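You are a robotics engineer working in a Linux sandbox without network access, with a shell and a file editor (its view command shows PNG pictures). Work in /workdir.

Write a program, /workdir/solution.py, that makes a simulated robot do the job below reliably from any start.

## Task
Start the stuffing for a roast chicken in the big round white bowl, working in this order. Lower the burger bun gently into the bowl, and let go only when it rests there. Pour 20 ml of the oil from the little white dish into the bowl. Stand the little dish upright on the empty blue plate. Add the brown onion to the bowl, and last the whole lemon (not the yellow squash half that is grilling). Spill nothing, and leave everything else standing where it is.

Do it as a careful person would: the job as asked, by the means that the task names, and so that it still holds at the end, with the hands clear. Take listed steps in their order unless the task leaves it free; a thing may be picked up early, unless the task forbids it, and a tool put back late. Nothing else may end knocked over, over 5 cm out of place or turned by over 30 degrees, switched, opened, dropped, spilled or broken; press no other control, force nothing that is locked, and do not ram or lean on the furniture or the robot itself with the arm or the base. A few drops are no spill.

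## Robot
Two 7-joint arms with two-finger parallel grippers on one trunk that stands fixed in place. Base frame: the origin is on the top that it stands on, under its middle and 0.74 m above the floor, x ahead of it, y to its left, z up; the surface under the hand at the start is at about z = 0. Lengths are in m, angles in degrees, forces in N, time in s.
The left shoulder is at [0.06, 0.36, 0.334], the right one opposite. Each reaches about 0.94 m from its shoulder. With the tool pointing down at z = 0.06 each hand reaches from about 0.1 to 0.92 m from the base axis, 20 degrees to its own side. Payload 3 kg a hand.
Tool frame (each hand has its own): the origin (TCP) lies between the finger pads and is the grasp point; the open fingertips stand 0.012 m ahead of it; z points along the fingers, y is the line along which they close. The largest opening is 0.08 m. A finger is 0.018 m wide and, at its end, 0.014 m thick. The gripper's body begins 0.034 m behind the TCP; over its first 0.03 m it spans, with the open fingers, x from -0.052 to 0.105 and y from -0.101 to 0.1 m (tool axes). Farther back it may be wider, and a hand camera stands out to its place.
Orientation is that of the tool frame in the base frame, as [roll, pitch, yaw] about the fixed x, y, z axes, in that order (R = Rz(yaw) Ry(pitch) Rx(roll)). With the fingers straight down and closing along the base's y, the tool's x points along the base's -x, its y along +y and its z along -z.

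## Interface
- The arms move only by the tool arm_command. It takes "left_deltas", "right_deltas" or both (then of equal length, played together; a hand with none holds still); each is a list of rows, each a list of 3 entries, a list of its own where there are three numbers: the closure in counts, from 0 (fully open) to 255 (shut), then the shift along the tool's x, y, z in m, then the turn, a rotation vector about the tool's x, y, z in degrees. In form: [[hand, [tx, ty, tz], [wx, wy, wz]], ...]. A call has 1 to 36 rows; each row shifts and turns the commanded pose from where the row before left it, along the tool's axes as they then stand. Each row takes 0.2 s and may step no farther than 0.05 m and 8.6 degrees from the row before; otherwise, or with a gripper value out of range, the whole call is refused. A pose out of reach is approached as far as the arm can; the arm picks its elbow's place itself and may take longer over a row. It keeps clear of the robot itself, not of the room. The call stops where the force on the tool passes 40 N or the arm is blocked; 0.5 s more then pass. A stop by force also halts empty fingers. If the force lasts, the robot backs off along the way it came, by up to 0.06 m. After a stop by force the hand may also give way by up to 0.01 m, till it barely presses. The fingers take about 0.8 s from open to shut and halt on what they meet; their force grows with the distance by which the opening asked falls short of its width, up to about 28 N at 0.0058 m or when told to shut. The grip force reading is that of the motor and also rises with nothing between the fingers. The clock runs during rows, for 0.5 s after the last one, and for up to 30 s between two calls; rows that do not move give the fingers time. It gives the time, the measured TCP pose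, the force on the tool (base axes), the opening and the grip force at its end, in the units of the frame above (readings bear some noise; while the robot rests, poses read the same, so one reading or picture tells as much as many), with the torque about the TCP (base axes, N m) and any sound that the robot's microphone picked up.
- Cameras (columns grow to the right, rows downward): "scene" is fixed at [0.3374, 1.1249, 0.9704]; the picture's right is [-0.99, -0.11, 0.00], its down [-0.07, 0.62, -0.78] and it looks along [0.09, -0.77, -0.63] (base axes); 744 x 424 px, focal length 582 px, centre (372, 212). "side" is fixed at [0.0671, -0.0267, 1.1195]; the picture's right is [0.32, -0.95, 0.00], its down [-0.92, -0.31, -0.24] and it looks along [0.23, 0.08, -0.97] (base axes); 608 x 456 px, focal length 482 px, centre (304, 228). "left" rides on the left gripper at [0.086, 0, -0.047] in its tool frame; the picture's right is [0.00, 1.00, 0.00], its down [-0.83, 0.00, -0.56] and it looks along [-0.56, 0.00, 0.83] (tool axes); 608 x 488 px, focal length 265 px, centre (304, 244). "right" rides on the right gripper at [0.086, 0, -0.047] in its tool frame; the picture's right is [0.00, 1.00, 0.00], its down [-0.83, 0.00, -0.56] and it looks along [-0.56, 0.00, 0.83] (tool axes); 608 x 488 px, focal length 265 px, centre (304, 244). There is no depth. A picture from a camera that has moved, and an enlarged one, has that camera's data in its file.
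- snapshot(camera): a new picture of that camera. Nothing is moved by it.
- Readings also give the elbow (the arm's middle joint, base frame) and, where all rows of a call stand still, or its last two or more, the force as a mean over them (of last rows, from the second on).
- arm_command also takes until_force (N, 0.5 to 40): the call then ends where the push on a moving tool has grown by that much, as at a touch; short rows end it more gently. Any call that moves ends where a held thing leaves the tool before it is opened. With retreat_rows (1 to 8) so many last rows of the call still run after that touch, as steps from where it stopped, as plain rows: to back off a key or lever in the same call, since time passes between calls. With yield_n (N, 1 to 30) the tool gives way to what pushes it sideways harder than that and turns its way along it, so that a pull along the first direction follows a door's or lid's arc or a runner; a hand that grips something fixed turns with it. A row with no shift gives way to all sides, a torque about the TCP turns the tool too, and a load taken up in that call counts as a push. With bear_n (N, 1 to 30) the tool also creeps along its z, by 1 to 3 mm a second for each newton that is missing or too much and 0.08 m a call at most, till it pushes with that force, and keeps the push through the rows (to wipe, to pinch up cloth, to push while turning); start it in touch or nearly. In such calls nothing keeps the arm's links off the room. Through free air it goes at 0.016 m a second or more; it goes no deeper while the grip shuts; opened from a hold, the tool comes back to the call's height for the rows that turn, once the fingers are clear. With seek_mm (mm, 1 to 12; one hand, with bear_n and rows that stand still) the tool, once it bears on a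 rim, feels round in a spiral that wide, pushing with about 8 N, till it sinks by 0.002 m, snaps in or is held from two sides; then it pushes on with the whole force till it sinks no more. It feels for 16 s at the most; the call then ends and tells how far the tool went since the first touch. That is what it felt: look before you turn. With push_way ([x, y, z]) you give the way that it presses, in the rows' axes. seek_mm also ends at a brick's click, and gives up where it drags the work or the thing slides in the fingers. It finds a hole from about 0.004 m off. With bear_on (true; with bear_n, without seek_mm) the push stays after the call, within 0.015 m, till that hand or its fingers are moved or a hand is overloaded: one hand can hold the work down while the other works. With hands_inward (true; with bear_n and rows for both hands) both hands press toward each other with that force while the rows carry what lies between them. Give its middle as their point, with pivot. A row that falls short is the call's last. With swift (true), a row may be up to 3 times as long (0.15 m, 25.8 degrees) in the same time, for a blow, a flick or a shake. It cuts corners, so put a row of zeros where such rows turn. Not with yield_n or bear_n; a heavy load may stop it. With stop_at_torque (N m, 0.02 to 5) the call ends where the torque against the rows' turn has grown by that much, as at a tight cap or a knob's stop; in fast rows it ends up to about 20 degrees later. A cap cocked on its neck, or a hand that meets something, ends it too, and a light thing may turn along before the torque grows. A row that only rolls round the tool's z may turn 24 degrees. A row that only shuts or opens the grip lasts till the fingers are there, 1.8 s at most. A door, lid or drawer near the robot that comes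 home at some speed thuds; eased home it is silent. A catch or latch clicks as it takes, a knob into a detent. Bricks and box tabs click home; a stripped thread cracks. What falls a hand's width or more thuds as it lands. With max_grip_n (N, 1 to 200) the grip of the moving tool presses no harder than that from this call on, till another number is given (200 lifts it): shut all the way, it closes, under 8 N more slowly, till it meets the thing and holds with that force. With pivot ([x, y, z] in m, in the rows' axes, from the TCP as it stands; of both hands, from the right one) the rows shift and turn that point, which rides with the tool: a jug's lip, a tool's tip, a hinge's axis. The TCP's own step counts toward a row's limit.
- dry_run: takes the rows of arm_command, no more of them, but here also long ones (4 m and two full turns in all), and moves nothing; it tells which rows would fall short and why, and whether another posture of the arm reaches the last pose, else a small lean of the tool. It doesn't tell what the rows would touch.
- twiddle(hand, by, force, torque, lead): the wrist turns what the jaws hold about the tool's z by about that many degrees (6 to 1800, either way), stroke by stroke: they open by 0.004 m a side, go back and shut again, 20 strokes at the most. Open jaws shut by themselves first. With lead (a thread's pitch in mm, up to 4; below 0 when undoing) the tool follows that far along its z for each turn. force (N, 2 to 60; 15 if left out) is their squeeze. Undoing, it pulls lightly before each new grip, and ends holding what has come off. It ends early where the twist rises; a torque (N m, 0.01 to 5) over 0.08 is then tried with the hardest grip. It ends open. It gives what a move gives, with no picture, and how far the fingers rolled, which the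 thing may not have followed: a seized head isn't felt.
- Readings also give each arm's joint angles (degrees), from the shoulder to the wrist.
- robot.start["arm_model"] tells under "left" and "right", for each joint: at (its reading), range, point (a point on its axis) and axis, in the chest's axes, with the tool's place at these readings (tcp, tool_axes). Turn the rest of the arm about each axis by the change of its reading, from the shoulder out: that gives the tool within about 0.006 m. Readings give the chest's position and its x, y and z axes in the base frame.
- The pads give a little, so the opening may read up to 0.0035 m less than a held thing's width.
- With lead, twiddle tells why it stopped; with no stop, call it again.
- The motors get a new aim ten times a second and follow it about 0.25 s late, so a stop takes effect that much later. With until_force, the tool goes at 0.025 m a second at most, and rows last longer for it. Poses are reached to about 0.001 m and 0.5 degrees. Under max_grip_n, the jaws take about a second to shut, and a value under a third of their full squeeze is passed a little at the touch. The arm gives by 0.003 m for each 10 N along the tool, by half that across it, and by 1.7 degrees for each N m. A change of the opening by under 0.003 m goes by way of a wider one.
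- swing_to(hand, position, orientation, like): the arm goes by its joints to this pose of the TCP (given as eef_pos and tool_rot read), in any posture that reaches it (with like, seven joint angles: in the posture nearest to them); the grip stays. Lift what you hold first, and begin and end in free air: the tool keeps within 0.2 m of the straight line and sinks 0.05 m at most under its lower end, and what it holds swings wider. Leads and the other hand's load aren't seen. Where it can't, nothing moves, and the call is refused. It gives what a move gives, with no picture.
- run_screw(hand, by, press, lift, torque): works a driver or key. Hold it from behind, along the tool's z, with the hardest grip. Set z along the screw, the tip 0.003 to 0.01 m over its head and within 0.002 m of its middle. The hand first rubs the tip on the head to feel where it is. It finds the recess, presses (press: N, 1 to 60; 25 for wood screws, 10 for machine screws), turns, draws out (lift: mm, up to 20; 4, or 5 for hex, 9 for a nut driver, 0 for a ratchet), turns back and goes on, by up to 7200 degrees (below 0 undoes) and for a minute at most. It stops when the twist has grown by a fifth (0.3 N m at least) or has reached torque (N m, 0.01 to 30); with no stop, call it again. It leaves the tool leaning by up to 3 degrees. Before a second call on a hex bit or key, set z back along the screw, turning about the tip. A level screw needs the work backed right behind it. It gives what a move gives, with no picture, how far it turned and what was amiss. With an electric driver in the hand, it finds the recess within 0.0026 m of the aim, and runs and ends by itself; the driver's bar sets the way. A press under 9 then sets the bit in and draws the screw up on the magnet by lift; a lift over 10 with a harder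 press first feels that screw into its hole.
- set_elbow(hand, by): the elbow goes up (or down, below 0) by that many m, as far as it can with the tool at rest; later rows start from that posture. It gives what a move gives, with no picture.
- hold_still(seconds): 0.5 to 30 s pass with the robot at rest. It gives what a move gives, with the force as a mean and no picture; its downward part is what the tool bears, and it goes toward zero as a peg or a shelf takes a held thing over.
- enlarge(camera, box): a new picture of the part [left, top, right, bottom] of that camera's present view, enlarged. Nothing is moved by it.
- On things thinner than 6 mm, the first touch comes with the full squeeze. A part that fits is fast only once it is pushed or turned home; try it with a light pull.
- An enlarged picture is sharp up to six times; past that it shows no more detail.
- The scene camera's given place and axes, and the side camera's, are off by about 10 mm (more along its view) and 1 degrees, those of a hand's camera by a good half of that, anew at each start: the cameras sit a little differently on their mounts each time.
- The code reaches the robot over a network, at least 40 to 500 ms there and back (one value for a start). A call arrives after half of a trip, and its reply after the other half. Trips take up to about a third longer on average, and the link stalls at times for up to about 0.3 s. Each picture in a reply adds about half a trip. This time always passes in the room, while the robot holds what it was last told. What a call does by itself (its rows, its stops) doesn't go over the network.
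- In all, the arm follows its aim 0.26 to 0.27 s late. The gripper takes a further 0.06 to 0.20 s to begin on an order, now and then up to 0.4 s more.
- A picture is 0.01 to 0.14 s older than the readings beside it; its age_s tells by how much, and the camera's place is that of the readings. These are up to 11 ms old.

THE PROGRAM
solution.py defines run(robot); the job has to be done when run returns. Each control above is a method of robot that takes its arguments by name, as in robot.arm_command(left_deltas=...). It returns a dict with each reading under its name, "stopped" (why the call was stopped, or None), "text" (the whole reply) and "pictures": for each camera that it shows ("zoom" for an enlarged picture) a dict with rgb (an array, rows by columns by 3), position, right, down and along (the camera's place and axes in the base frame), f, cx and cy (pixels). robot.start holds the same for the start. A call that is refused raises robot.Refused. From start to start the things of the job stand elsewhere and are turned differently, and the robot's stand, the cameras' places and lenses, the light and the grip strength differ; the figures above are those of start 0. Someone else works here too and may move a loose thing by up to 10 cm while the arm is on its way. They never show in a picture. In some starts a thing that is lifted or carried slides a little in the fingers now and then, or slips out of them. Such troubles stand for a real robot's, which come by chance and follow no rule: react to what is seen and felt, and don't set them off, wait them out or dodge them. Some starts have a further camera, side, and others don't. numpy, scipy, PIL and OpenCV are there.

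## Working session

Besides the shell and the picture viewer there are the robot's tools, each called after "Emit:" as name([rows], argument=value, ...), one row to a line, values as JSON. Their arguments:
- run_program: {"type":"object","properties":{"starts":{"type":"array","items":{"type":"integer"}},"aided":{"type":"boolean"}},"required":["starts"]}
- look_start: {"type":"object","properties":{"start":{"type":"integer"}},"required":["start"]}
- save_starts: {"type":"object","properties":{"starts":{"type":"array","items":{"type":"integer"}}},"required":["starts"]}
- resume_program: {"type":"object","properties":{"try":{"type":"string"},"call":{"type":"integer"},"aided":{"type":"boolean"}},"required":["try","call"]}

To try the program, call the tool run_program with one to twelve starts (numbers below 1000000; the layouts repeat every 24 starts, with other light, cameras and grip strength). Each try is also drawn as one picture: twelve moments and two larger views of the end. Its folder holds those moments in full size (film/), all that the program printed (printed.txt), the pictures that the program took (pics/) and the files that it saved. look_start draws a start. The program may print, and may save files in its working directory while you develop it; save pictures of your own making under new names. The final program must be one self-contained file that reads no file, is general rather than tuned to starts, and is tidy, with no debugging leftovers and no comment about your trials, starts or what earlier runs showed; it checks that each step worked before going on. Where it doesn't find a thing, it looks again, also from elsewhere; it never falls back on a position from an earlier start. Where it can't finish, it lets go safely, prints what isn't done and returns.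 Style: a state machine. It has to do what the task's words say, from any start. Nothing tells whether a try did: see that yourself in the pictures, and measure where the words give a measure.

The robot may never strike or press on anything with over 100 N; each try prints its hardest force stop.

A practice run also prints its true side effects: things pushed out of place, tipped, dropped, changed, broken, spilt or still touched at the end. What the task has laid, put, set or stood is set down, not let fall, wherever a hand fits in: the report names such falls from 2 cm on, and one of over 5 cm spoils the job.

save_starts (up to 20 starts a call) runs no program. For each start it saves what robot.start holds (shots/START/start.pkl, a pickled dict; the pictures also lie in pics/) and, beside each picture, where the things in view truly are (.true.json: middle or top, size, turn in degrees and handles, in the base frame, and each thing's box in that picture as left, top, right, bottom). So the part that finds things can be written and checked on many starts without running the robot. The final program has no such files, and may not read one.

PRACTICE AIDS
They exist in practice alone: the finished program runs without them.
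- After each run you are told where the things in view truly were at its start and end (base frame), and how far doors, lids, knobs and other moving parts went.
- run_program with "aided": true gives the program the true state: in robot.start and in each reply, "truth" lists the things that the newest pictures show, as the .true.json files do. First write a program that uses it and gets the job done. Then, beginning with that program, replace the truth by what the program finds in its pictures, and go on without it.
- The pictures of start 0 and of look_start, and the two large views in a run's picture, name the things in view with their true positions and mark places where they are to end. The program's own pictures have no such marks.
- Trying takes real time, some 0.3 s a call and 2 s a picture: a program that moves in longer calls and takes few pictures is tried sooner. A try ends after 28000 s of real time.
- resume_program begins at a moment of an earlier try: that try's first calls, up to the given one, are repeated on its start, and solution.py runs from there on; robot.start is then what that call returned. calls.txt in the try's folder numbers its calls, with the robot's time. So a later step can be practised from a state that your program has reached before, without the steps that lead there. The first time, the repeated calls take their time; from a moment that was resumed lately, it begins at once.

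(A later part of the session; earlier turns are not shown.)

```bash
cd /workdir; cat dev/src/d_vision.py dev/src/e_mount.py dev/src/e_oil.py
```

```text
# ---------------------------------------------------------------- seeing

class Eye:
    """A hand camera's mount in the tool frame: as it is given, and as it has been found to be."""

    def __init__(self, picture, pose):
        self.given_frame = np.array([picture[key] for key in ("right", "down", "along")]) @ axes(pose)
        self.given_place = (np.array(picture["position"]) - pose[:3]) @ axes(pose)
        self.shift, self.turn = np.zeros(3), np.zeros(3)

    def placed(self, tcp, tool):
        """The camera's position and axes in the base frame."""
        tool = tool @ Rotation.from_rotvec(self.turn).as_matrix()
        return tcp + tool @ (self.given_place + self.shift), self.given_frame @ tool.T


class View:
    """A hand camera's picture, balanced on its own white."""

    def __init__(self, picture, eye, gap):
        self.eye, self.gap = eye, gap
        given = np.array([picture[key] for key in ("right", "down", "along")])
        self.tool = Rotation.from_matrix(given.T @ eye.given_frame).as_matrix()
        self.tcp = np.array(picture["position"]) - self.tool @ eye.given_place
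        self.focus, self.middle = picture["f"], np.array([picture["cx"], picture["cy"]]) - 0.5
        self.rgb = cv2.GaussianBlur(np.asarray(picture["rgb"], np.float32), (0, 0), 0.8)
        most, least = self.rgb.max(2), self.rgb.min(2)
        white = np.median(self.rgb[(least >= 0.7 * most) & (most >= 0.6 * np.percentile(least, 90))], axis=0)
        self.colour = self.rgb / np.maximum(np.nan_to_num(white), 1.0)
        self.hue, self.saturation, self.value = cv2.split(cv2.cvtColor(self.colour, cv2.COLOR_RGB2HSV))
        self.place()

    def place(self):
        """Take over the mount as it is known now, and mark what the fingers hide."""
        self.position, self.frame = self.eye.placed(self.tcp, self.tool)
        self.hidden = np.ones(self.hue.shape, np.uint8)
        self.hidden[3:-25, 3:-3] = 0
        for side in (-1, 1):
            finger = [(x, side * (self.gap / 2 + y), z) for x in (-0.0115, 0.0115)
                      for y, z in ((-0.002, 0.012), (0.015, 0.012), (-0.002, -0.04), (0.034, -0.04))]
            self.hide(finger)

    def hide(self, points):
        """Mark as hidden what lies behind these points of the tool frame."""
        corners = self.pixels(self.tcp + points @ self.tool.T)
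        cv2.fillConvexPoly(self.hidden, cv2.convexHull(corners.astype(np.int32)), 1)

    def pixels(self, points):
        seen = (points - self.position) @ self.frame.T
        return self.middle + self.focus * seen[..., :2] / np.maximum(seen[..., 2:], 1e-3)

    def rays(self, pixels):
        flat = (pixels - self.middle) / self.focus
        rays = np.concatenate([flat, np.ones_like(flat[..., :1])], -1) @ self.frame
        return rays / length(rays)[..., None]

    def sample(self, image, points, outside=0.0):
        """What the image holds where the points appear."""
        pixels = self.pixels(points)
        return ndimage.map_coordinates(np.asarray(image, np.float32), [pixels[..., 1], pixels[..., 0]],
                                       order=1, cval=outside)

    def colour_slopes(self, lines):
        """How each colour changes from point to point along lines of pixels."""
        tones = [ndimage.map_coordinates(np.sqrt(plane), lines.T, order=1, mode="nearest") for plane in self.colour.T]
        return ndimage.gaussian_filter1d(np.transpose(tones), 2, axis=1, order=1)

    def shows(self, points):
        return self.sample(self.hidden, points, 1.0) < 0.5

    def mask(self, name):
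        """Pixels in that thing's colour."""
        low, high, strength = HUES[name]
        return (self.hue > low) & (self.hue < high) & (self.saturation > strength) & (self.value > 0.2)


def outlines(view, name, off_grill=False):
    """For each patch in that food's colour, the rays along its edge; off_grill leaves out those on a dark ground."""
    coloured = view.mask(name) & (view.hidden == 0)
    mask = cv2.morphologyEx(coloured.astype(np.uint8), cv2.MORPH_CLOSE, np.ones((5, 5)))
    mask = cv2.morphologyEx(mask, cv2.MORPH_OPEN, np.ones((5, 5)))
    cut = cv2.dilate(view.hidden, np.ones((7, 7)))
    warmth = view.colour[..., 0] - view.colour[..., 2]
    steps = np.linspace(-3, 4, 15)
    for edge in cv2.findContours(mask, cv2.RETR_EXTERNAL, cv2.CHAIN_APPROX_NONE)[0]:
        patch = cv2.drawContours(np.zeros_like(mask), [edge], 0, 1, cv2.FILLED) > 0
        if patch.sum() < 200 or coloured[patch].mean() < 0.85:
            continue
        if np.median(warmth[patch]) < WARMTH[name] or np.median(view.saturation[patch]) < 0.48:
            continue
        edge = edge[np.linspace(0, len(edge), int(np.clip(len(edge) / 4, 80, 160)), endpoint=False).astype(int), 0]
        along = np.roll(edge, -2, 0) - np.roll(edge, 2, 0)
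        outward = along[:, ::-1] * [-1, 1] / (length(along)[:, None] + 1e-6)
        lines = edge[:, None] + steps[:, None] * outward[:, None]
        fall = np.maximum(-np.gradient(ndimage.map_coordinates(warmth, lines.T[::-1], order=1).T, axis=1), 1e-4)
        sharp = edge + outward * (fall ** 3 @ steps / (fall ** 3).sum(1))[:, None]
        sharp = sharp[cut[edge[:, 1], edge[:, 0]] == 0]
        beside = ndimage.map_coordinates(view.value, (edge + 6 * outward).T[::-1], order=0, mode="nearest")
        if len(sharp) >= 40 and not (off_grill and np.mean(beside < 0.35) > 0.6):
            yield view.rays(sharp)


def fit_food(view, name, rays, at, axis):
    """The food near this place whose silhouette runs along the rays; its quality is the share of it found."""
    shape = SHAPES[name]
    steps = np.linspace(-0.045, 0.045, 19)[:, None, None]

    def placed(values):
        return Thing(name, values[:3], heading(bearing(axis) + 1000 * values[3]) if shape.lying else UP)

    def misses(values, rays):
        nearest = rays @ (values[:3] - view.position)
        return placed(values).distance(view.position + (nearest[:, None] + steps) * rays).min(0)

    values = np.r_[at, 0.0] if shape.lying else at
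    for scale in (0.005, 0.0015):
        near = rays[np.abs(misses(values, rays)) < 3.5 * scale]
        if len(near) < 20:
            return Thing(name, at, axis, 0.0)
        values = least_squares(lambda v: np.r_[misses(v, near), 0.04 * (v[:3] - at)], values,
                               loss="cauchy", f_scale=scale, max_nfev=25).x
    thing = placed(values)
    sight = thing.at - view.position
    close = rays[np.abs(misses(values, rays)) < 0.002 + 0.003 * length(sight)]
    side = np.cross(sight, view.frame[0])
    around = np.arctan2(close @ side * length(sight), close @ np.cross(sight, side))
    thing.quality = len(set(np.floor(around * 8 / np.pi))) / 16
    return thing


def find_foods(view, name):
    """All patches of a picture that have this food's colour, shape and size."""
    shape, found = SHAPES[name], []
    for rays in outlines(view, name, off_grill=True):
        sight = rays.mean(0) / length(rays.mean(0))
        spread = np.median(length(rays - sight))
        at = view.position + sight * np.median(length(shape.outline)) / spread
        if not -0.15 < at[2] < 0.3:
            continue
        axis = UP
        if shape.lying:
            level = view.position + rays * (at[2] - view.position[2]) / rays[:, 2:]
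            axis = np.linalg.svd(level - level.mean(0))[2][0]
        thing = fit_food(view, name, rays, at, axis)
        if thing.quality >= 0.55:
            found.append(thing)
    return found


def fit_vessel(view, name, at):
    """The standing vessel whose rim shows near this place; its quality is the share found of the rim in view."""
    radius, height = RIMS[name]
    spokes = heading(np.arange(0.0, 360.0, 4.0))
    grain = max(0.0012, length(at - view.position) / view.focus * 0.8)
    steps = np.linspace(-6, 6, 37) * grain
    centre = at + height * UP
    for _ in range(3):
        points = centre + (radius + steps)[:, None] * spokes[:, None]
        if name == "plate":
            marks = -ndimage.gaussian_filter1d(view.sample(view.saturation, points), 3, order=1) * 3
        else:
            marks = -ndimage.gaussian_filter1d(view.sample(view.colour[..., 1], points), 3, order=2) * 9
        marks *= np.exp(-(steps / grain / 7) ** 2)
        shown = view.shows(points[:, 18])
        usable = shown & (marks.max(1) > 0.003)
        if usable.sum() < 25:
            return Thing(name, at, quality=0.0)
        out, slopes = steps[marks.argmax(1)][usable], np.c_[spokes[usable, :2], np.ones(usable.sum())]
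        fit = least_squares(lambda v: np.r_[slopes @ v - out, v[2]], np.zeros(3), loss="cauchy", f_scale=grain)
        centre[:2] += fit.x[:2]
    close = np.abs(fit.fun[:-1]) < 0.6 * grain + 0.015 * radius
    return Thing(name, centre - height * UP, quality=close.sum() / (0.8 * shown.sum() + 0.2 * len(spokes)))


def coloured_as(view, thing):
    """Whether a vessel shows its own colours: blue, white, or white round oil."""
    radius, height = RIMS[thing.name]
    spokes = heading(np.arange(0.0, 360.0, 10.0))

    def share(mask, size, z):
        points = thing.at + z * UP + size * radius * spokes
        return np.sum((view.sample(mask, points) > 0.5) & view.shows(points)) / max(12, view.shows(points).sum())

    white = (view.saturation < 0.2) & (view.value > 0.55)
    if thing.name == "plate":
        return share(view.mask("plate"), 0.9, height) > 0.6
    if thing.name == "bowl":
        return share(white, 0.95, height) > 0.6
    oil = view.mask("dish") & (view.colour[..., 0] - view.colour[..., 2] < WARMTH["lemon"])
    return share(white, 1.0, height) > 0.6 and share(oil, 0.35, 0.022) > 0.6


def find_vessels(view, name):
    """All circles of this vessel's size and colours in a picture."""
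    radius, height = RIMS[name]
    cell = radius / 16 if name == "dish" else 0.004
    xs, ys = np.arange(0.0, 0.95, cell), np.arange(-0.85, 0.7, cell)
    plane = np.stack(np.meshgrid(xs, ys, [height], indexing="ij"), -1)[:, :, 0]
    blur = max(0.3, 0.4 * cell * view.focus / view.position[2])
    flat = view.sample(cv2.GaussianBlur(view.colour[..., 1], (0, 0), blur), plane)
    dx, dy = np.gradient(flat)
    seen = ndimage.binary_erosion(view.shows(plane), iterations=2)
    grain = (dx + 1j * dy) ** 2 / (dx ** 2 + dy ** 2 + 0.012 ** 2) * seen
    span = np.arange(-int(radius / cell) - 4, int(radius / cell) + 5)
    offsets = span[:, None] + 1j * span
    ring = np.exp(-(np.abs(offsets) - radius / cell) ** 2 / 2)
    ring = ring / ring.sum() * np.exp(2j * np.angle(offsets))
    votes = sum(cv2.filter2D(part(grain), -1, part(ring), borderType=cv2.BORDER_CONSTANT) for part in (np.real, np.imag))
    peaks = np.argwhere((votes > 0.2) & (votes == ndimage.maximum_filter(votes, 15)))
    found = []
    for i, j in peaks[np.argsort(-votes[tuple(peaks.T)])][:20]:
        guess = Thing(name, [xs[i], ys[j], 0.0])
        if coloured_as(view, guess):
            thing = fit_vessel(view, name, guess.at)
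            if thing.quality >= 0.6:
                found.append(thing)
    return found


def find(view, name):
    """Everything in a picture that looks like this thing and is at a height where it can be."""
    found = find_foods(view, name) if name in FOODS else find_vessels(view, name)
    return [thing for thing in found if -0.02 < thing.at[2] < (0.19 if name == "bun" else 0.1)]


def find_again(view, known):
    """The thing where it was, or else near there; None if this picture does not show it."""
    if known.name in FOODS:
        rays = np.concatenate([np.zeros((0, 3)), *outlines(view, known.name)])
        guesses = known.at + np.r_[[np.zeros(3)], 0.022 * heading(np.arange(0.0, 360.0, 60.0))]
        found = [fit_food(view, known.name, rays, guess, known.axis) for guess in guesses]
        found = [thing for thing in found if thing.quality >= 0.5 and abs(thing.at[2] - known.at[2]) < 0.025]
    else:
        found = [fit_vessel(view, known.name, known.at)]
        found = [thing for thing in found if thing.quality >= 0.6 and coloured_as(view, thing)]
    if not found or max(thing.quality for thing in found) < 0.75:
        found += [thing for thing in find(view, known.name) if apart(thing.at, known.at) < 0.15]
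    return max(found, key=lambda thing: thing.quality - 3 * length(thing.at - known.at), default=None)


def find_in_bowl(views, name, bowl):
    """A food that lies in the bowl, where others may hide a part of it; None unless two pictures agree on it."""
    views = sorted((view for view in views if view.shows(bowl.at[None])[0]), key=lambda view: apart(view.position, bowl.at))
    found = []
    for view in views[:4]:
        rays = np.concatenate([np.zeros((0, 3)), *outlines(view, name)])
        guesses = bowl.at + 0.045 * UP + 0.045 * heading(np.arange(0.0, 360.0, 30.0))
        found.append(max((fit_food(view, name, rays, guess, UP) for guess in guesses), key=lambda thing: thing.quality))
    found = [thing for thing in found if thing.quality >= 0.55 and 0.02 < thing.at[2] < 0.1]
    return next((a for a, b in itertools.combinations(found, 2) if length(a.at - b.at) < 0.025), None)


def agreed(views, name):
    """The sightings (view, thing) of one thing on which the most pictures agree."""
    sightings = [(view, thing) for view in views for thing in find(view, name)]
    groups = [[(view, thing) for view, thing in sightings if length(thing.at - middle.at) < 0.03]
              for _, middle in sightings]
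    groups = [group for group in groups if len({id(view) for view, _ in group}) >= 2]
    return max(groups, key=lambda group: sum(thing.quality for _, thing in group), default=[])


PAD_OUTLINE = np.array([(9, 9.2, -6), (9, 8.8, 9.1), (9, -1.2, 9), (-9, 0.2, -5.9), (-9, 8.6, -5.9),
                        (8, 8.5, -5.7)]) / 1000.0          # two runs of corners, from the finger's face


def shift_by_pads(views):
    """How far a hand camera sits from its given place, told by where the dark finger pads appear."""
    view = views[-1]
    brightest = np.sqrt(np.max([each.rgb.mean(2) for each in views], axis=0))
    shares, ends = np.linspace(0.1, 0.9, 9)[:, None, None], np.array([0, 1, 3, 4])
    edge = (PAD_OUTLINE[ends] * (1 - shares) + PAD_OUTLINE[ends + 1] * shares).reshape(-1, 3)
    along = np.tile(PAD_OUTLINE[ends + 1] - PAD_OUTLINE[ends], (len(shares), 1))
    points, outward = [], []
    for side in (-1, 1):
        here, ahead = (view.tcp + (local + [0, view.gap / 2, 0]) * [1, side, 1] @ view.tool.T
                       for local in (edge, edge + 0.01 * along))
        tangent = view.pixels(ahead) - view.pixels(here)
        points.append(here)
        outward.append(side * tangent[:, ::-1] * [-1, 1] / length(tangent)[:, None])
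    points, outward = np.concatenate(points), np.concatenate(outward)
    best = np.zeros(3)
    for step, count, width in ((0.002, 13, 3.0), (0.0007, 4, 1.5), (0.0002, 4, 1.0)):
        shade = cv2.GaussianBlur(brightest, (0, 0), width)
        grid = best + step * (np.indices((2 * count + 1,) * 3).reshape(3, -1).T - count)
        pixels = view.pixels(points - (grid @ view.tool.T)[:, None])
        outer, inner = (ndimage.map_coordinates(shade, (pixels + way * width * outward).T[::-1], order=1)
                        for way in (1, -1))
        best = grid[np.argmax((outer - inner).mean(0))]
    return best


def reconcile(sightings, eyes):
    """Places of the things, and turns of these cameras' mounts, that suit all the sightings best."""
    names = list(sightings)
    first = np.array([np.median([thing.at for _, thing in sightings[name]], axis=0) for name in names])
    marks = [(k, view, thing.quality, RIMS[name][1] * UP if name in RIMS else np.zeros(3), thing.at)
             for k, name in enumerate(names) for view, thing in sightings[name]]
    seen = [view.frame @ (at + rim - view.position) for _, view, _, rim, at in marks]
    held = np.array([[0.0, 0.0, 30.0 if name in RIMS else 0.2] for name in names])

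    def misses(values):
        moves = values[:first.size].reshape(-1, 3)
        for eye, turn in zip(eyes, values[first.size:].reshape(-1, 3)):
            eye.turn = turn
        errors = [(held * moves).ravel(), 0.1 * values[first.size:]]
        for (k, view, quality, rim, _), was in zip(marks, seen):
            position, frame = view.eye.placed(view.tcp, view.tool)
            now = frame @ (first[k] + moves[k] + rim - position)
            errors.append(quality ** 2 * (now / length(now) - was / length(was)))
        return np.concatenate(errors)

    best = least_squares(misses, np.zeros(first.size + 3 * len(eyes)), loss="soft_l1", f_scale=0.002, max_nfev=20).x
    misses(best)
    places = first + best[:first.size].reshape(-1, 3)
    surest = {name: max(sightings[name], key=lambda s: s[1].quality - apart(s[0].position, s[1].at))[1] for name in names}
    return {name: Thing(name, at, surest[name].axis) for name, at in zip(names, places)}


# A dish's section, with points as radius + height * 1j: the circles of its lip and belly, and its inner wall.
DISH_LIP, DISH_BELLY = (0.0407 + 0.0285j, 0.0015), (0.0182 + 0.0265j, 0.023)
DISH_INSIDE = np.array([20 + 3j, 27.5 + 7.5j, 33 + 12.5j, 36.2 + 17.5j, 38 + 22.5j, 39 + 30j]) / 1000.0
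OIL_AT_LEVEL = ((0.006, 0.0098, 0.0134, 0.01925, 0.024), (0.0, 4.0, 14.0, 35.0, 55.0))     # m, and ml


def spokes_about(axis, step):
    return Rotation.align_vectors([axis], [UP])[0].apply(heading(np.arange(0.0, 360.0, step)))


def dish_edges(dish, camera):
    """Points and directions of a dish's silhouette and of its near lip's inner edge, and which are the latter."""
    spokes = spokes_about(dish.axis, 4.0)
    eye = spokes @ (camera - dish.at) + 1j * dish.axis @ (camera - dish.at)
    lip, belly, inner = (centre + size * np.exp(1j * (np.angle(eye - centre) + way * np.arccos(size / abs(eye - centre))))
                         for (centre, size), way in ((DISH_LIP, -1), (DISH_BELLY, -1), (DISH_LIP, 1)))
    near = eye.real > DISH_LIP[0].real
    edges = np.r_[np.where(belly.imag < 0.0245, belly, lip), inner[near]][:, None]
    is_inner, spokes = np.arange(len(edges)) >= len(spokes), np.r_[spokes, spokes[near]]
    return dish.at + edges.real * spokes + edges.imag * dish.axis, np.cross(dish.axis, spokes), is_inner


def fit_dish(view, dish):
    """The dish at or near the fingers, from a close guess; its quality is the share found of its edges in view."""
    def motion(values):
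        values = values * [0.003, 0.001, 0.008, 0.14, 0.07]       # shifts along and turns about the tool's axes
        return Rotation.from_rotvec(view.tool[:, :2] @ values[3:]), view.tcp + view.tool @ values[:3]

    def misses(values):
        turn, pivot = motion(values)
        moved = view.pixels(pivot + turn.apply(points - view.tcp)) - pixels
        return np.r_[((moved * across).sum(1) - found)[usable], 0.1 * values]

    for reach in (7.0, 4.0, 2.0):
        points, along, is_inner = dish_edges(dish, view.position)
        pixels, steps = view.pixels(points), np.arange(-reach, reach + 0.1, 0.25)
        tangent = view.pixels(points + 0.001 * along) - pixels
        across = tangent[:, ::-1] * [-1, 1] / length(tangent)[:, None]
        slopes = view.colour_slopes(pixels[:, None] + steps[:, None] * across[:, None])
        marks = np.where(is_inner[:, None], slopes[..., 2], length(slopes)) * np.exp(-0.7 * (steps / reach) ** 2)
        found = steps[marks.argmax(1)]
        usable = view.shows(points) & (np.abs(found) < reach) & (marks.max(1) > 0.001)
        fit = least_squares(misses, np.zeros(5), loss="cauchy", f_scale=reach / 6, max_nfev=20)
        turn, pivot = motion(fit.x)
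        quality = np.sum(np.abs(fit.fun[:-5]) < 0.7) / max(40, view.shows(points).sum())
        dish = Thing("dish", pivot + turn.apply(dish.at - view.tcp), turn.apply(dish.axis), quality)
    return dish


def oil_in(view, dish):
    """The ml of oil in a dish that is about level, told by the first edge below its far lip; None if none shows."""
    spokes = spokes_about(dish.axis, 4.0)
    spokes = spokes[spokes @ (dish.at - view.position) > 0.03, None]
    levels = np.arange(0.024, 0.004, -0.0001)
    heights = levels - np.interp(levels, DISH_INSIDE.imag, DISH_INSIDE.real) * spokes[..., 2] / dish.axis[2]
    radii = np.interp(heights, DISH_INSIDE.imag, DISH_INSIDE.real)
    lines = dish.at + heights[..., None] * dish.axis + radii[..., None] * spokes
    shown = view.shows(lines).all(1)
    marks = shown @ np.tanh(length(view.colour_slopes(view.pixels(lines))) / 0.012) / max(12, shown.sum())
    edges = levels[(marks > 0.33) & (marks == ndimage.maximum_filter(marks, 5))]
    return np.interp(edges[0], *OIL_AT_LEVEL) if len(edges) else None
```

```bash
cd /workdir; cat dev/src/f_room.py dev/src/g_plan.py
```

```text
# ---------------------------------------------------------------- the room

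def bare(view):
    """Pixels of empty table, floor or plate: wide, even patches that are white or bluish."""
    smooth = np.log(cv2.medianBlur(view.colour, 5) + 0.05)
    warmth = cv2.GaussianBlur(smooth[..., 0] + smooth[..., 1] - 2 * smooth[..., 2], (0, 0), 1.2)
    rough = (np.hypot(*np.gradient(smooth[..., 1])) > 0.018) | (np.hypot(*np.gradient(warmth)) > 0.014)
    plain = ~rough & (view.value > 0.25) & (view.saturation < 0.35) | view.mask("plate")
    patches, count = ndimage.label(ndimage.binary_opening(plain & (view.hidden == 0), iterations=2))
    red, green, blue = (ndimage.mean(view.colour[..., k], patches, np.arange(count + 1)) for k in range(3))
    wide = (np.bincount(patches.ravel()) > 1000) & ((green > 0.8) & (red < 1.1 * blue) | (red < 0.92 * blue))
    wide[0] = False
    return cv2.morphologyEx(wide[patches].astype(np.uint8), cv2.MORPH_CLOSE, np.ones((9, 9)))


class Clutter:
    """Everything else on the table: the space that no picture shows to be empty."""

    CORNER, CELL, CELLS = np.array([0.15, -0.9, 0.025]), 0.01, (80, 165, 30)

    def __init__(self, views, things):
        points = self.CORNER + self.CELL * np.moveaxis(np.indices(self.CELLS), 0, -1)
        seen, empty = np.zeros(self.CELLS, int), np.zeros(self.CELLS, bool)
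        for view in views:
            seen += view.shows(points)
            empty |= view.sample(bare(view), points) > 0.99
        for thing in things:
            top = thing.at[2] + thing.shape.outline[:, 1].max()
            size = max(thing.shape.radius, thing.shape.outline[-1, 1])
            empty |= (apart(points, thing.at) < size + 0.022) & (points[..., 2] < top + 0.08)
        parts, _ = ndimage.label(ndimage.binary_opening((seen >= 2) & ~empty, np.ones((2, 2, 2))))
        standing = np.isin(parts, parts[..., :3]) & (parts > 0)
        self.solid = (parts > 0) & (ndimage.distance_transform_edt(~standing) * self.CELL < 0.1)
        self.field = ndimage.distance_transform_edt(~self.solid) * self.CELL

    def distance(self, points):
        cells = (points - self.CORNER) / self.CELL
        beyond = length(cells - np.clip(cells, 0, np.array(self.CELLS) - 1)) * self.CELL
        return np.hypot(ndimage.map_coordinates(self.field, np.moveaxis(cells, -1, 0), order=1, mode="nearest"), beyond)


class Post:
    """An upright cylinder on the table."""

    def __init__(self, at, radius, top):
        self.at, self.radius, self.top = at, radius, top

    def distance(self, points):
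        out, above = apart(points, self.at) - self.radius, points[..., 2] - self.top
        return np.hypot(np.maximum(out, 0), np.maximum(above, 0)) + np.minimum(np.maximum(out, above), 0)


class Rod:
    """A round bar with round ends."""

    def __init__(self, a, b, radius):
        self.a, self.along, self.radius = a, b - a, radius

    def distance(self, points):
        share = np.clip((points - self.a) @ self.along / (self.along @ self.along), 0, 1)
        return length(points - self.a - share[..., None] * self.along) - self.radius


def robot_parts(arm, other):
    """What one arm's hand has to keep clear of: both columns, the mast and the links of the other arm."""
    _, _, (points,), (hinges,) = other.forward(other.joints[None])
    return [Rod(arm.shoulder * [1, 1, 0], arm.shoulder, 0.08), Rod(np.zeros(3), 1.2 * UP, 0.05),
            Rod(other.shoulder * [1, 1, 0], points[3], 0.08), Rod(points[3], points[4], 0.08),
            Rod(other.shoulder - 0.075 * hinges[1], other.shoulder + 0.075 * hinges[1], 0.08)]


# ---------------------------------------------------------------- planning

Grip = namedtuple("Grip", "opening force snug thinnest standoff")     # snug: the widest gap of a good hold
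GRIPS = {"bun": Grip(0.068, 3.0, 0.026, 0.01, 0.05), "dish": Grip(0.02, 8.0, 0.0065, 0.0012, 0.035),
         "onion": Grip(0.08, 15.0, 0.078, 0.055, 0.055), "lemon": Grip(0.08, 15.0, 0.075, 0.042, 0.05)}
AROUND = np.arange(0.0, 360.0, 10.0)
PITCHES = (0.0, -20.0, 20.0)
ONION_GRIPS = ((42.0, 0.007), (32.0, 0.011), (-22.0, 0.015), (0.0, 0.018))     # pitch, and how far back its tip keeps the hand
RIM_LEAN = 16.0                 # the slope of the dish's wall
TILT_TO_KEEP = ((4.0, 10.0, 15.0, 24.0, 35.0), (43.0, 36.1, 31.6, 25.0, 19.0))      # ml, and the dish's tilt that keeps them
PLATE_FLOOR = 0.006
LAY_STEPS = ((60, 0.05, 0.22), (55, 0.055, 0.135), (50, 0.055, 0.09), (40, 0.056, 0.079), (30, 0.058, 0.071))


def hand_balls(gap):
    """Fingers, body, camera and wrist as balls (x, y, z, radius) in the tool frame."""
    fingers = [(x, side * (gap / 2 + size), z, size) for side in (-1, 1) for x in (-0.003, 0.003)
               for z, size in ((0.005, 0.007), (-0.005, 0.007), (-0.015, 0.01), (-0.026, 0.013))]
    palm = [(x, y, -0.05, 0.016) for x in (-0.008, 0.008) for y in np.linspace(-0.086, 0.086, 9)]
    body = [(0.0, y, -0.075, 0.032) for y in np.linspace(-0.072, 0.072, 5)]
    rest = [(-0.036, 0.0, -0.062, 0.018), (0.084, 0.0, -0.056, 0.028), (0.05, 0.0, -0.08, 0.025),
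            (0.0, 0.0, -0.125, 0.045), (0.0, 0.0, -0.17, 0.05), (0.0, 0.0, -0.22, 0.06)]
    return np.array(fingers + palm + body + rest)


class Held:
    """A thing in a hand, placed in the tool frame."""

    def __init__(self, thing, pose):
        self.name, self.shape, self.side = thing.name, thing.shape, np.sign(pose[5])
        self.taken_at, self.taken_from = pose, thing.at
        self.offset, self.axis = self.gripped = (thing.at - pose[:3]) @ axes(pose), thing.axis @ axes(pose)

    def thing(self, pose):
        return Thing(self.name, pose[:3] + axes(pose) @ self.offset, axes(pose) @ self.axis, doubt=0.01)

    def watch(self, view):
        """Follow a dish's slides in the hand's picture, and mark what the held thing hides."""
        if self.name == "dish":
            offset, axis = self.gripped
            guesses = [Thing("dish", view.tcp + view.tool @ (offset + slide * UP), view.tool @ axis)
                       for slide in (0.0, 0.004, 0.008, 0.012, 0.016)]
            dish = max((fit_dish(view, guess) for guess in guesses), key=lambda dish: dish.quality)
            if dish.quality > 0.68:
                self.offset, self.axis = (dish.at - view.tcp) @ view.tool, dish.axis @ view.tool
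        view.hide(self.balls()[:, :3])

    def upright(self, yaw, tilt=0.0):
        """The tool's angles at which the thing stands upright, or tilts away from the fingers."""
        x, y, z = DOWNWARD @ self.axis
        return [yaw, -np.degrees(np.arcsin(x)), np.degrees(np.arctan2(y, z)) - self.side * tilt]

    def pose_with(self, point, at, angles):
        """The tool pose with these angles that brings a point of the tool frame to a place."""
        pose = np.r_[at, angles]
        return shifted(pose, -axes(pose) @ point)

    def balls(self):
        """Points on its surface, as balls of no size."""
        spokes = spokes_about(self.axis, 30.0)
        points = np.concatenate([self.offset + z * self.axis + r * spokes for r, z in self.shape.outline])
        return np.c_[points, np.zeros(len(points))]


def clearances(obstacles, poses, balls):
    """The least room between the balls and each obstacle, for each pose."""
    points = poses[..., None, :3] + balls[:, :3] @ axes(poses).swapaxes(-1, -2)
    return np.stack([(each.distance(points) - balls[:, 3]).min(-1) for each in obstacles], -1)


def effort(arm, routes, balls, obstacles):
    """How awkward each route is for an arm: close to things, to its joints' ends or to its reach."""
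    routes = arm.unwound_routes(routes)
    joints, worst = np.tile(arm.joints, (len(routes), 1)), np.zeros(len(routes))
    for poses in arm.between(arm.aim, routes[:, 0], np.linspace(0, 1, 9)[1:]).swapaxes(0, 1):
        joints = arm.follow(joints, poses)[0]
    for poses in routes.swapaxes(0, 1):
        joints, miss, points = arm.follow(joints, poses, 6)
        forearm = points[:, 3:4] + np.linspace(0, 1, 4)[:, None] * (points[:, 4:5] - points[:, 3:4])
        room = np.minimum(clearances(obstacles, poses, balls),
                          np.stack([each.distance(forearm).min(1) - 0.07 for each in obstacles], -1))
        spare = np.minimum(joints - arm.low, arm.high - joints)
        stretch = length(points[:, 4] - arm.shoulder)
        worst = np.maximum(worst, np.exp(-room / 0.01).sum(1) + np.exp(-spare / 0.12).sum(1)
                           + np.exp((stretch - 0.71) / 0.015) + miss / 0.004)
    return worst + np.abs(routes[:, 0, 3] - arm.aim[3]) / 2000


def way_over(arm, goal, balls, obstacles):
    """Up, across and down to the goal, as low as is clear; it may bow inward and slant away from the other arm."""
    def raised(pose):
        away = pose[:3] - arm.shoulder * [1, -1, 1]
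        rise = max(0.0, z - pose[2])
        return shifted(pose, rise * UP + slant * min(rise, 0.12) * (length(away[:2]) < 0.32) * heading(bearing(away)))

    near_start, near_goal = clearances(obstacles, np.array([arm.aim, goal]), balls) - 0.005
    tried = []
    for z, bow, slant in itertools.product(np.arange(0.2, HIGH + 0.02, 0.03), (0.0, 0.08, 0.15), (0.0, 0.5, 1.0)):
        middle = arm.between(raised(arm.aim), raised(goal), [0.5])[0]
        middle[:3] -= bow * (apart(middle, arm.shoulder) > 0.58) * heading(bearing(middle[:3] - arm.shoulder))
        way = np.array([arm.aim, raised(arm.aim), middle, raised(goal), goal])
        poses = arm.between(way[:-1], way[1:], np.linspace(0, 1, 12)).reshape(-1, 6)
        steps = np.diff(poses, axis=0, prepend=poses[:1])
        gone = np.cumsum(length(steps[:, :2]) + 0.002 * length(steps[:, 3:]))[:, None]
        needed = np.minimum(near_start + 0.2 * gone, near_goal + 0.2 * (gone[-1] - gone))
        lack = np.max(np.minimum(needed, 0.045) - clearances(obstacles, poses, balls))
        tried.append((max(lack, 0.0) + 0.02 * z, way if bow else np.delete(way, 2, 0)))
        if lack <= 0:
            break
    way = min(tried, key=lambda each: each[0])[1]
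    return [pose for last, pose in zip(way, way[1:]) if np.abs(pose - last).max() > 0.001]


def grip_routes(thing):
    """Ways in to take hold of a thing, and what speaks against each."""
    middle = np.r_[thing.at[:2], thing.shape.seat if thing.at[2] < thing.shape.seat + 0.01 else thing.at[2]]
    if thing.name == "bun":
        grips = [(leaning(middle + 0.003 * UP - 0.041 * heading(toward), toward, 78.0, side), 0.0)
                 for toward in AROUND for side in (-1, 1)]
    elif thing.name == "dish":
        grips = [(backed(leaning(thing.at + 0.0178 * UP - 0.0376 * heading(toward), toward, RIM_LEAN, side), 0.012), 0.0)
                 for toward in AROUND for side in (-1, 1)]
    elif thing.name == "onion":
        grips = [(backed(np.r_[middle, yaw, pitch, 0.0], back), 100 * (back - 0.007))
                 for yaw in AROUND for pitch, back in ONION_GRIPS]
    else:
        grips = [(backed(np.r_[middle, bearing(thing.axis) + skew, pitch, 0.0], 0.002),
                  (wrap(2 * skew) / 70) ** 2 + abs(pitch) / 100)
                 for skew in AROUND if abs(wrap(2 * skew)) <= 80 for pitch in PITCHES]
    routes = [[backed(grip, 0.11), backed(grip, GRIPS[thing.name].standoff), grip] for grip, _ in grips]
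    return np.array(routes), np.array([dislike for _, dislike in grips])


def lay_routes(held, bowl):
    """Ways down into the bowl with the bun: the hand rights itself as it sinks, to clear the rim."""
    return np.array([[leaning(bowl.at - out * heading(toward) + z * UP, toward, lean, held.side)
                      for lean, out, z in LAY_STEPS] for toward in AROUND]), 0.0


def pour_routes(held, bowl, bun, tilt):
    """Ways to bring the dish's lip over the free part of the bowl and to tilt the dish about it."""
    routes, dislike = [], []
    free = heading(bearing(bowl.at - bun.at))
    for toward in AROUND:
        yaw = toward - 90.0 * held.side
        level = axes(np.r_[np.zeros(3), held.upright(yaw)])
        lip = held.offset + (0.03 * UP + held.shape.radius * heading(toward)) @ level
        spot = bowl.at + 0.042 * free - 0.008 * heading(toward)
        routes.append([held.pose_with(lip, spot + z * UP, held.upright(yaw, angle))
                       for z, angle in ((0.19, 0.0), (0.11, 0.0), (0.105, 17.0), (0.102, tilt - 5.0), (0.1, tilt))])
        dislike.append((apart(spot - held.shape.radius * heading(toward), bowl.at) / 0.1) ** 2)
    return np.array(routes), np.array(dislike)


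def stand_routes(held, plate):
    """Ways down onto the middle of the plate with the dish."""
    return np.array([[held.pose_with(held.offset, plate.at + z * UP, held.upright(yaw))
                      for z in (0.14, 0.06, PLATE_FLOOR)] for yaw in AROUND]), 0.0


def add_routes(held, bowl, contents):
    """Ways down into the bowl with a round food, ending where it or the open hand would touch."""
    spots = [bowl.at + out * heading(angle) + 0.16 * UP for out in (0.02, 0.04, 0.052, 0.064) for angle in AROUND[::2]]
    poses = np.array([held.pose_with(held.offset, spot, [yaw, pitch, 0.0])
                      for spot in spots for yaw in AROUND[::2] for pitch in PITCHES])
    balls = np.r_[held.balls()[::2], hand_balls(min(WIDEST, 2 * held.shape.radius + 0.01))]
    for _ in range(7):
        poses[:, 2] -= clearances([bowl] + contents, poses, balls).min(1)
    dislike = (poses[:, 2] + (axes(poses) @ held.offset)[:, 2]) / 0.02 + np.abs(poses[:, 4]) / 150
    best = np.argsort(dislike)[:400]
    return (np.array([[at_height(pose, 0.2), shifted(pose, 0.035 * UP), pose] for pose in poses[best]]),
            dislike[best] - dislike.min())
```

```bash
cd /workdir; cat dev/src/h_job.py
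```

```text
# ---------------------------------------------------------------- the job

SURVEY = {"left": [(15, 0.58, 0.46, 0, 20), (45, 0.55, 0.46, 0, 25), (30, 0.38, 0.46, 0, 30),
                   (-5, 0.38, 0.46, 0, 30), (0, 0.62, 0.48, 165, 0), (28, 0.66, 0.46, 150, 0)],
          "right": [(12, 0.36, 0.46, 0, 30), (-25, 0.42, 0.46, 0, 30), (0, 0.58, 0.46, 0, 20),
                    (35, 0.58, 0.46, 0, 22), (20, 0.64, 0.46, 140, 0), (-14, 0.6, 0.5, 165, 0)]}
ASIDE = {"left": (-20, 0.47, 0.5, 105, -5), "right": (-35, 0.47, 0.5, 110, -5)}
STEPS = {"bun": "the bun is not in the bowl", "oil": "the oil is not poured", "dish": "the dish is not on the plate",
         "onion": "the onion is not in the bowl", "lemon": "the lemon is not in the bowl"}
BRISK, STEADY, SLOW, GENTLE, CREEP = (0.047, 8.0), (0.025, 5.0), (0.008, 2.0), (0.002, 1.0), (0.0012, 0.8)   # m, degrees a row
OIL_WANTED = 20.0               # ml
MOVED = 0.012                   # a thing that is seen farther than this from its place has been moved
MOST_STATES, MOST_SETBACKS = 60, 7


class Setback(Exception):
    """A step did not go as planned."""


class Job:
    """The state machine: each state is a method that returns the next one."""

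    def __init__(self, robot):
        self.robot = robot
        self.arms = [Arm(robot.start, name) for name in HANDS]
        self.eyes = {arm: Eye(robot.start["pictures"][arm.name], arm.pose) for arm in self.arms}
        aside = [arm.imagined(arm.around(*ASIDE[arm.name])) for arm in self.arms]
        self.robot_parts = {arm.name: robot_parts(arm, other) for arm, other in zip(self.arms, aside[::-1])}
        self.room = {"table": Post(np.zeros(3), 9.0, 0.0)}
        self.todo, self.setbacks, self.dish_fell = list(STEPS), 0, False
        self.shunned = []            # the poses from which a look or a grip has just failed
        self.arm, self.held = self.arms[0], None
        self.oil_readings, self.oil_to_keep, self.tilt = [], None, np.median(TILT_TO_KEEP[1])

    def run(self):
        state = self.survey
        for turn in itertools.count():
            if turn == MOST_STATES or self.setbacks == MOST_SETBACKS:
                state = self.give_up
            try:
                state = state()
            except (Setback, ValueError, self.robot.Refused) as trouble:
                print(f"{state.__name__}: {trouble}")
                self.setbacks += 1
                state = None if state == self.give_up else self.recover
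            if state is None:
                break
        print("Not done: " + "; ".join(STEPS[step] for step in self.todo) if self.todo else "The job is done.")

    # ---- moving

    def note(self, reply):
        for arm in self.arms:
            arm.read(reply)
        return reply

    def play(self, ways, pace=BRISK, eased=False, **options):
        """Lead arms through their poses together; tells why the robot stopped early, if it did."""
        ways = {arm: way or [arm.aim] for arm, way in ways.items()}
        rows = {arm: arm.rows(arm.aim, way, arm.opening, *pace, eased) for arm, way in ways.items()}
        count = max(len(each) for each in rows.values())
        for each in rows.values():
            each += [[each[-1][0], [0.0] * 3, [0.0] * 3]] * (count - len(each))
        for first in range(0, count, 36):
            deltas = {arm.name + "_deltas": each[first:first + 36] for arm, each in rows.items()}
            stopped = self.note(self.robot.arm_command(**deltas, **options))["stopped"]
            if stopped:
                break
        for arm, way in ways.items():
            short = length(arm.pose[:3] - way[-1][:3]) > 0.01 or np.abs(axes(arm.pose) - axes(way[-1])).max() > 0.06
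            stopped = stopped or ("the arm fell short" if short else None)
            arm.aim = arm.pose if stopped else way[-1]
        self.check_hold(stopped)
        return stopped

    def move(self, way, pace=BRISK, eased=False, **options):
        stopped = self.play({self.arm: list(way)}, pace, eased, **options)
        if stopped:
            raise Setback(stopped)

    def feel(self, way, force, pace=CREEP):
        """Go slowly until something is touched; tells whether that happened."""
        return bool(self.play({self.arm: list(way)}, pace, until_force=force))

    def rest(self, seconds=0.5):
        """Stand still; tells the mean upward force on the working hand."""
        reply = self.note(self.robot.hold_still(seconds=seconds))
        for arm in self.arms:
            arm.aim = arm.pose
        self.check_hold()
        return reply[self.arm.name + "_mean force"][2]

    def swing(self, arm, goal):
        """Take an empty hand up clear of the table, then by its joints to a high pose, the elbow up."""
        if np.abs(goal - arm.aim).max() < 1 and length(goal[:3] - arm.aim[:3]) < 0.01:
            return
        if arm.aim[2] < HIGH - 0.03:
            above = np.r_[arm.over(arm.aim[:3])[:3], arm.aim[3], 0.0, 0.0]
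            self.play({arm: way_over(arm, above, hand_balls(WIDEST), self.obstacles(arm))})
        if arm.pose[2] < HIGH - 0.08:
            raise Setback("the hand did not come clear of the table")
        turn = Rotation.from_matrix(axes(goal)).as_euler("xyz", degrees=True)
        like = np.degrees(arm.imagined(goal).joints)
        self.note(self.robot.swing_to(hand=arm.name, position=goal[:3].tolist(), orientation=turn.tolist(),
                                      like=like.tolist()))
        arm.aim = arm.pose

    def stand_aside(self, arm):
        self.swing(arm, arm.around(*ASIDE[arm.name]))

    def obstacles(self, arm, *without):
        return [each for name, each in self.room.items() if name not in without] + self.robot_parts[arm.name]

    def balls(self):
        if self.held:
            return np.r_[hand_balls(self.arm.gap), self.held.balls()]
        return hand_balls(self.arm.opening)

    def travel(self, goal):
        way = way_over(self.arm, goal, self.balls(), self.obstacles(self.arm))
        self.move(way, STEADY if self.held else BRISK, eased=True)

    # ---- gripping

    def squeeze(self, name):
        """Shut the fingers on a thing; tells whether they came snug, if need be by pressing a little harder."""
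        arm, grip = self.arm, GRIPS[name]
        if name == "dish":
            arm.opening = 0.005          # so that its thin wall is not met with the full squeeze
            self.play({arm: []}, max_grip_n=grip.force)
        arm.opening = 0.0
        for force in (1.0, 1.0, 1.15, 1.3, 1.5) if name == "bun" else (1.0, 1.0):
            self.play({arm: []}, max_grip_n=force * grip.force)
            self.rest(1.5)
            if grip.thinnest < arm.gap < grip.snug:
                return True
        return False

    def take(self, name):
        """Take hold of the thing between the fingers; where they catch too deep, try again a little farther back."""
        for _ in range(3):
            if self.squeeze(name):
                self.held = Held(self.room.pop(name), self.arm.pose)
                return
            if name != "dish" or self.arm.gap < GRIPS[name].thinnest:
                break
            self.arm.opening = GRIPS[name].opening
            self.play({self.arm: []})
            self.move([backed(self.arm.aim, 0.0015)], CREEP)
        raise Setback(f"the fingers did not shut snugly on the {name}")

    def check_hold(self, stopped=None):
        if self.held and (self.arm.gap < GRIPS[self.held.name].thinnest or "left the tool" in (stopped or "")):
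            lost = self.let_go()
            self.dish_fell = lost == "dish"
            raise Setback(f"the {lost} is not between the fingers")

    def let_go(self):
        """Note the held thing as lying where it is; tells its name."""
        held, self.held = self.held, None
        self.room[held.name] = held.thing(self.arm.pose)
        return held.name

    def set_down(self, pose):
        """Lower the held thing about to this pose until it is borne, open the fingers and draw back."""
        arm = self.arm
        if not (self.feel([shifted(pose, 0.012 * UP)], 2.0, SLOW) or self.feel([shifted(pose, -0.03 * UP)], 2.0)):
            raise Setback(f"the {self.held.name} did not come to rest")
        arm.opening = min(GRIPS[self.let_go()].opening, arm.gap + 0.016)
        self.move([])
        self.move([backed(arm.aim, 0.04)], SLOW)
        self.move([shifted(arm.aim, 0.09 * UP)], STEADY)

    # ---- looking

    def view(self, arm):
        view = View(self.robot.snapshot(camera=arm.name)["pictures"][arm.name], self.eyes[arm], arm.gap)
        if self.held and arm is self.arm:
            self.held.watch(view)
        return view

    def look(self, name):
        """Find a thing again, with the working hand's camera or else the other; tells how it has moved."""
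        self.rest()
        known = self.room[name]
        for arm in sorted(self.arms, key=lambda arm: arm is not self.arm):
            view = self.view(arm)
            seen = find_again(view, known)
            if seen:
                moved = known.take_in(seen, view.position)
                for rider in self.riders(name):
                    self.room[rider].at[:2] += moved[:2]
                if name == "dish":
                    self.oil_readings += [oil_in(view, dish) for dish in (seen, fit_dish(view, seen))]
                return moved
        return None

    def gauge_oil(self):
        """From the last two looks into the dish, tell how much oil has to stay in it, and the tilt for that."""
        readings = [oil for oil in self.oil_readings[-4:] if oil is not None]
        if len(readings) < 2:
            raise Setback("the oil in the dish is not to be seen")
        self.oil_to_keep = np.median(readings) - OIL_WANTED
        self.tilt = np.interp(self.oil_to_keep, *TILT_TO_KEEP)

    def seek(self, name):
        """Look for a thing from higher up, and from other sides."""
        start = self.arm.aim
        high = np.r_[self.arm.over(start[:3])[:2], 0.36, start[3:]]
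        turn = 50.0 * np.sign(self.arm.over(start[:3])[3] + 45.0 * self.arm.inward - start[3])
        for pose in (high, high + [0, 0, 0, turn, 0, 0], high + [0, 0, 0.06, 2 * turn, 0, 0]):
            self.travel(pose)
            if self.look(name) is not None:
                return
        raise Setback(f"the {name} is not in sight")

    def riders(self, name):
        """What goes along when this thing is moved."""
        if name == "bun":
            return ["can"] if self.room["bun"].at[2] > 0.1 else []
        return [each for each in GRIPS if each not in self.todo and GOALS[each] == name]

    def at_goal(self, name):
        return apart(self.room[name].at, self.room[GOALS[name]].at) < 0.7 * RIMS[GOALS[name]][0]

    # ---- planning

    def onward(self, held):
        """The stations that a held thing still has to go to: the target and what else is met there, and the routes."""
        bowl = self.room["bowl"]
        if held.name == "bun":
            yield ("bowl", "table"), lay_routes(held, bowl)
        elif held.name == "dish":
            if "oil" in self.todo:
                yield ("bowl", "bun"), pour_routes(held, bowl, self.room["bun"], self.tilt)
            yield ("plate", "table"), stand_routes(held, self.room["plate"])
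        else:
            inside = self.riders("bowl")
            yield ("bowl", *inside), add_routes(held, bowl, [self.room[food] for food in inside])

    def costs(self, arm, routes, balls, *met):
        cost = effort(arm, routes, balls, self.obstacles(arm, *met))
        for off in (routes[:, 0] - pose for pose in self.shunned):
            cost += np.exp(-length(off[:, :3]) / 0.05 - np.abs(wrap(off[:, 3])) / 40)
        return cost

    def grip_costs(self, arm, name):
        """The routes to a thing and their costs for an arm, with what follows counted in."""
        thing = self.room[name]
        routes, dislike = grip_routes(thing)
        balls, sides = hand_balls(GRIPS[name].opening), np.sign(routes[:, -1, 5])
        cost = self.costs(arm, routes, balls, name, *self.riders(name)) + dislike
        for side in np.unique(sides):
            for met, (further, against) in self.onward(Held(thing, routes[sides == side][0, -1])):
                there = arm.imagined(arm.over(self.room[met[0]].at))
                cost[sides == side] += np.min(self.costs(there, further, balls, name, *met) + against)
        return routes, cost

    def reachable(self, routes, cost):
        """The cheapest route that the robot itself says it can follow."""
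        arm, cost = self.arm, cost.copy()
        for _ in range(10):
            route = arm.unwound_routes(routes[cost.argmin()])
            if cost.min() > 8:
                break
            way = way_over(arm, route[0], self.balls(), self.obstacles(arm)) + list(route[1:])
            rows = arm.rows(arm.aim, way, arm.opening, 0.12, 24.0)[:36]
            if "every row is in reach" in self.robot.dry_run(**{arm.name + "_deltas": rows})["text"]:
                return route
            cost += 2 * np.exp(-(length(wrap(routes[:, 0, 3:] - route[0, 3:])) / 25) ** 2)
        raise Setback("no way there is clear and in reach")

    def approach(self, name, route):
        """Go to the route's first two poses and look from each; gives the rest, or None if the thing has moved."""
        self.travel(route[0])
        moved = self.look(name)
        if moved is not None and length(moved) < MOVED:
            route[:, :3] += moved
            self.move(route[1:2], STEADY, eased=True)
            moved = self.look(name)
            if moved is not None and length(moved) < MOVED:
                return route[1:] + np.r_[moved, 0, 0, 0]
            self.move(route[:1], STEADY, eased=True)
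            if moved is None and (moved := self.look(name)) is not None and length(moved) < MOVED:
                self.move(route[1:2], STEADY, eased=True)
                return route[1:] + np.r_[moved, 0, 0, 0]
        if moved is None:
            self.shunned.append(route[0])
            self.seek(name)
        return None

    def deliver(self):
        """Bring the held thing close to its next station; gives the route's last poses, or None to plan anew."""
        met, (routes, dislike) = next(self.onward(self.held))
        cost = self.costs(self.arm, routes, self.balls(), *met) + dislike
        return self.approach(met[0], self.reachable(routes, cost))

    def renewed(self, route):
        """The same last poses of a route, for the dish as it sits in the fingers now."""
        routes = self.arm.unwound_routes(next(self.onward(self.held))[1][0])[:, -len(route):]
        return routes[np.abs(routes[:, -1, 3] - route[-1, 3]).argmin()]

    # ---- states

    def survey(self):
        """Look over the table with both hands, each time from a little elsewhere, and find the things and the clutter."""
        views = {arm: [] for arm in self.arms}
        elsewhere = np.array([0, 0.03, 0, 12, 4]) * (0, 1, -1)[self.setbacks % 3]
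        for arm in self.arms:
            arm.opening = WIDEST
        self.play({arm: [at_height(arm.aim, max(HIGH, arm.aim[2]))] for arm in self.arms})
        for k in range(len(SURVEY["left"])):
            self.play({arm: [arm.around(*SURVEY[arm.name][k] + elsewhere)] for arm in self.arms})
            for arm in self.arms:
                views[arm].append(self.view(arm))
        for arm in self.arms:
            self.eyes[arm].shift += shift_by_pads(views[arm])
        views = sum(views.values(), [])
        for view in views:
            view.place()
        sightings = {name: seen for name in SHAPES if (seen := agreed(views, name))}
        found = reconcile(sightings, list(self.eyes.values())) if sightings else {}
        for view in views:
            view.place()
        for name in FOODS:
            if name not in found and "bowl" in found and (thing := find_in_bowl(views, name, found["bowl"])):
                found[name] = thing
        missing = [name for name in SHAPES if name not in found and (name in self.todo or name not in GRIPS)]
        if missing:
            raise Setback("not found: " + ", ".join(missing))
        self.room.update(found)
        self.room["clutter"] = Clutter(views, [self.room[name] for name in SHAPES])
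        self.room["dish"].at[2] = PLATE_FLOOR * self.at_goal("dish")
        bun = self.room["bun"]
        if bun.at[2] > 0.1:
            self.room["can"] = Post(bun.at.copy(), 0.033, bun.at[2] - bun.shape.seat)
        return self.next_step

    def next_step(self):
        if not self.todo:
            return self.finish
        step = self.todo[0]
        if self.held:
            return {"bun": self.lay_bun, "oil": self.pour, "dish": self.stand_dish}.get(step, self.add)
        if step != "oil" and self.at_goal(step) and not self.dish_fell:
            self.todo.remove(step)
            return self.next_step
        return self.pick

    def pick(self):
        name = "dish" if self.todo[0] == "oil" else self.todo[0]
        at = self.room[name].at
        self.arm = arm = min(self.arms, key=lambda arm: self.grip_costs(arm.imagined(arm.over(at)), name)[1].min())
        self.stand_aside(self.arms[arm is self.arms[0]])
        self.swing(arm, arm.over(at))
        arm.opening = GRIPS[name].opening
        if self.look(name) is None:
            self.seek(name)
        planned = self.reachable(*self.grip_costs(arm, name))
        route = self.approach(name, planned)
        if route is None:
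            return self.pick
        self.shunned.append(planned[0])
        if self.todo[0] == "oil":
            self.gauge_oil()
        self.feel(route, 4.0, SLOW)
        if length(arm.pose[:3] - route[-1, :3]) > 0.005:
            raise Setback(f"something was touched on the way to the {name}")
        self.take(name)
        gap = arm.gap
        self.move([shifted(arm.aim, 0.08 * UP)], SLOW, eased=True)
        if name == "dish":
            self.view(arm)
            if self.held.offset[2] - self.held.gripped[0][2] > 0.007 or arm.gap > gap + 0.0012:
                return self.put_back
        self.shunned.clear()
        return self.next_step

    def put_back(self):
        """Return the held thing to where it was taken from."""
        held = self.held
        self.travel(shifted(held.taken_at, 0.08 * UP))
        self.set_down(held.taken_at)
        self.room[held.name].at[2] = held.taken_from[2]
        return self.next_step

    def lay_bun(self):
        route = self.deliver()
        if route is None:
            return self.lay_bun
        arm, bowl = self.arm, self.room["bowl"]
        self.feel(route[1:], 2.0)
        for _ in range(4):
            if self.rest(2.5) > -0.1:
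                break
            self.feel([shifted(arm.aim, -0.003 * UP)], 2.0)
        else:
            raise Setback("the bowl did not take the bun's weight")
        upper = axes(arm.aim)[:, 1] * np.sign(axes(arm.aim)[2, 1])
        self.let_go()
        self.room["bun"] = Thing("bun", bowl.at + 0.033 * heading(bearing(arm.aim[:3] - bowl.at)) + 0.036 * UP, doubt=0.01)
        for arm.opening in np.arange(arm.gap + 0.007, 0.052, 0.007):
            self.move([shifted(arm.aim, 0.0035 * upper)])       # the lower finger stays where it is, off the wall
        self.move([backed(arm.aim, 0.04)], GENTLE)
        self.move([backed(arm.aim, 0.13)], STEADY)
        return self.inspect

    def pour(self):
        route = self.deliver()
        if route is None:
            return self.pour
        route = self.renewed(route)
        self.move(route[:2], SLOW)
        self.move(route[2:3], GENTLE)
        self.view(self.arm)
        self.move(self.renewed(route)[3:], GENTLE)
        self.rest(13.0)
        self.move(route[1::-1], (0.008, 3.0))
        self.rest(2.0)
        left = oil_in(self.view(self.arm), self.held.thing(self.arm.pose))
        if left is not None and left > max(self.oil_to_keep, TILT_TO_KEEP[0][0]) + 3.0:
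            self.tilt += np.interp(self.oil_to_keep, *TILT_TO_KEEP) - np.interp(left, *TILT_TO_KEEP)
            return self.pour
        self.todo.remove("oil")
        return self.next_step

    def stand_dish(self):
        route = self.deliver()
        if route is None:
            return self.stand_dish
        self.set_down(self.renewed(route)[-1])
        self.dish_fell = False
        return self.inspect

    def add(self):
        route = self.deliver()
        if route is None:
            return self.add
        self.set_down(route[-1])
        return self.inspect

    def inspect(self):
        """See where the thing has come to rest."""
        if self.look(self.todo[0]) is None:
            self.seek(self.todo[0])
        return self.next_step

    def recover(self):
        """Get clear of things after a setback; what is no longer held is looked for anew."""
        arm = self.arm
        self.rest()
        if not self.held and arm.opening < 0.01:
            arm.opening = min(WIDEST, max(arm.gap, 0.004) + 0.016)
            self.play({arm: []})
        if arm.aim[2] < 0.25:
            self.play({arm: [backed(arm.aim, 0.04), shifted(backed(arm.aim, 0.04), 0.06 * UP)]}, SLOW)
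        if self.held:
            return self.next_step
        for arm in self.arms:
            self.stand_aside(arm)
        for arm in self.arms:
            self.swing(arm, arm.around(*SURVEY[arm.name][0]))
        return self.survey

    def give_up(self):
        if self.held:
            self.put_back()
        return self.finish()

    def finish(self):
        for arm in self.arms:
            self.stand_aside(arm)


def run(robot):
    Job(robot).run()
```

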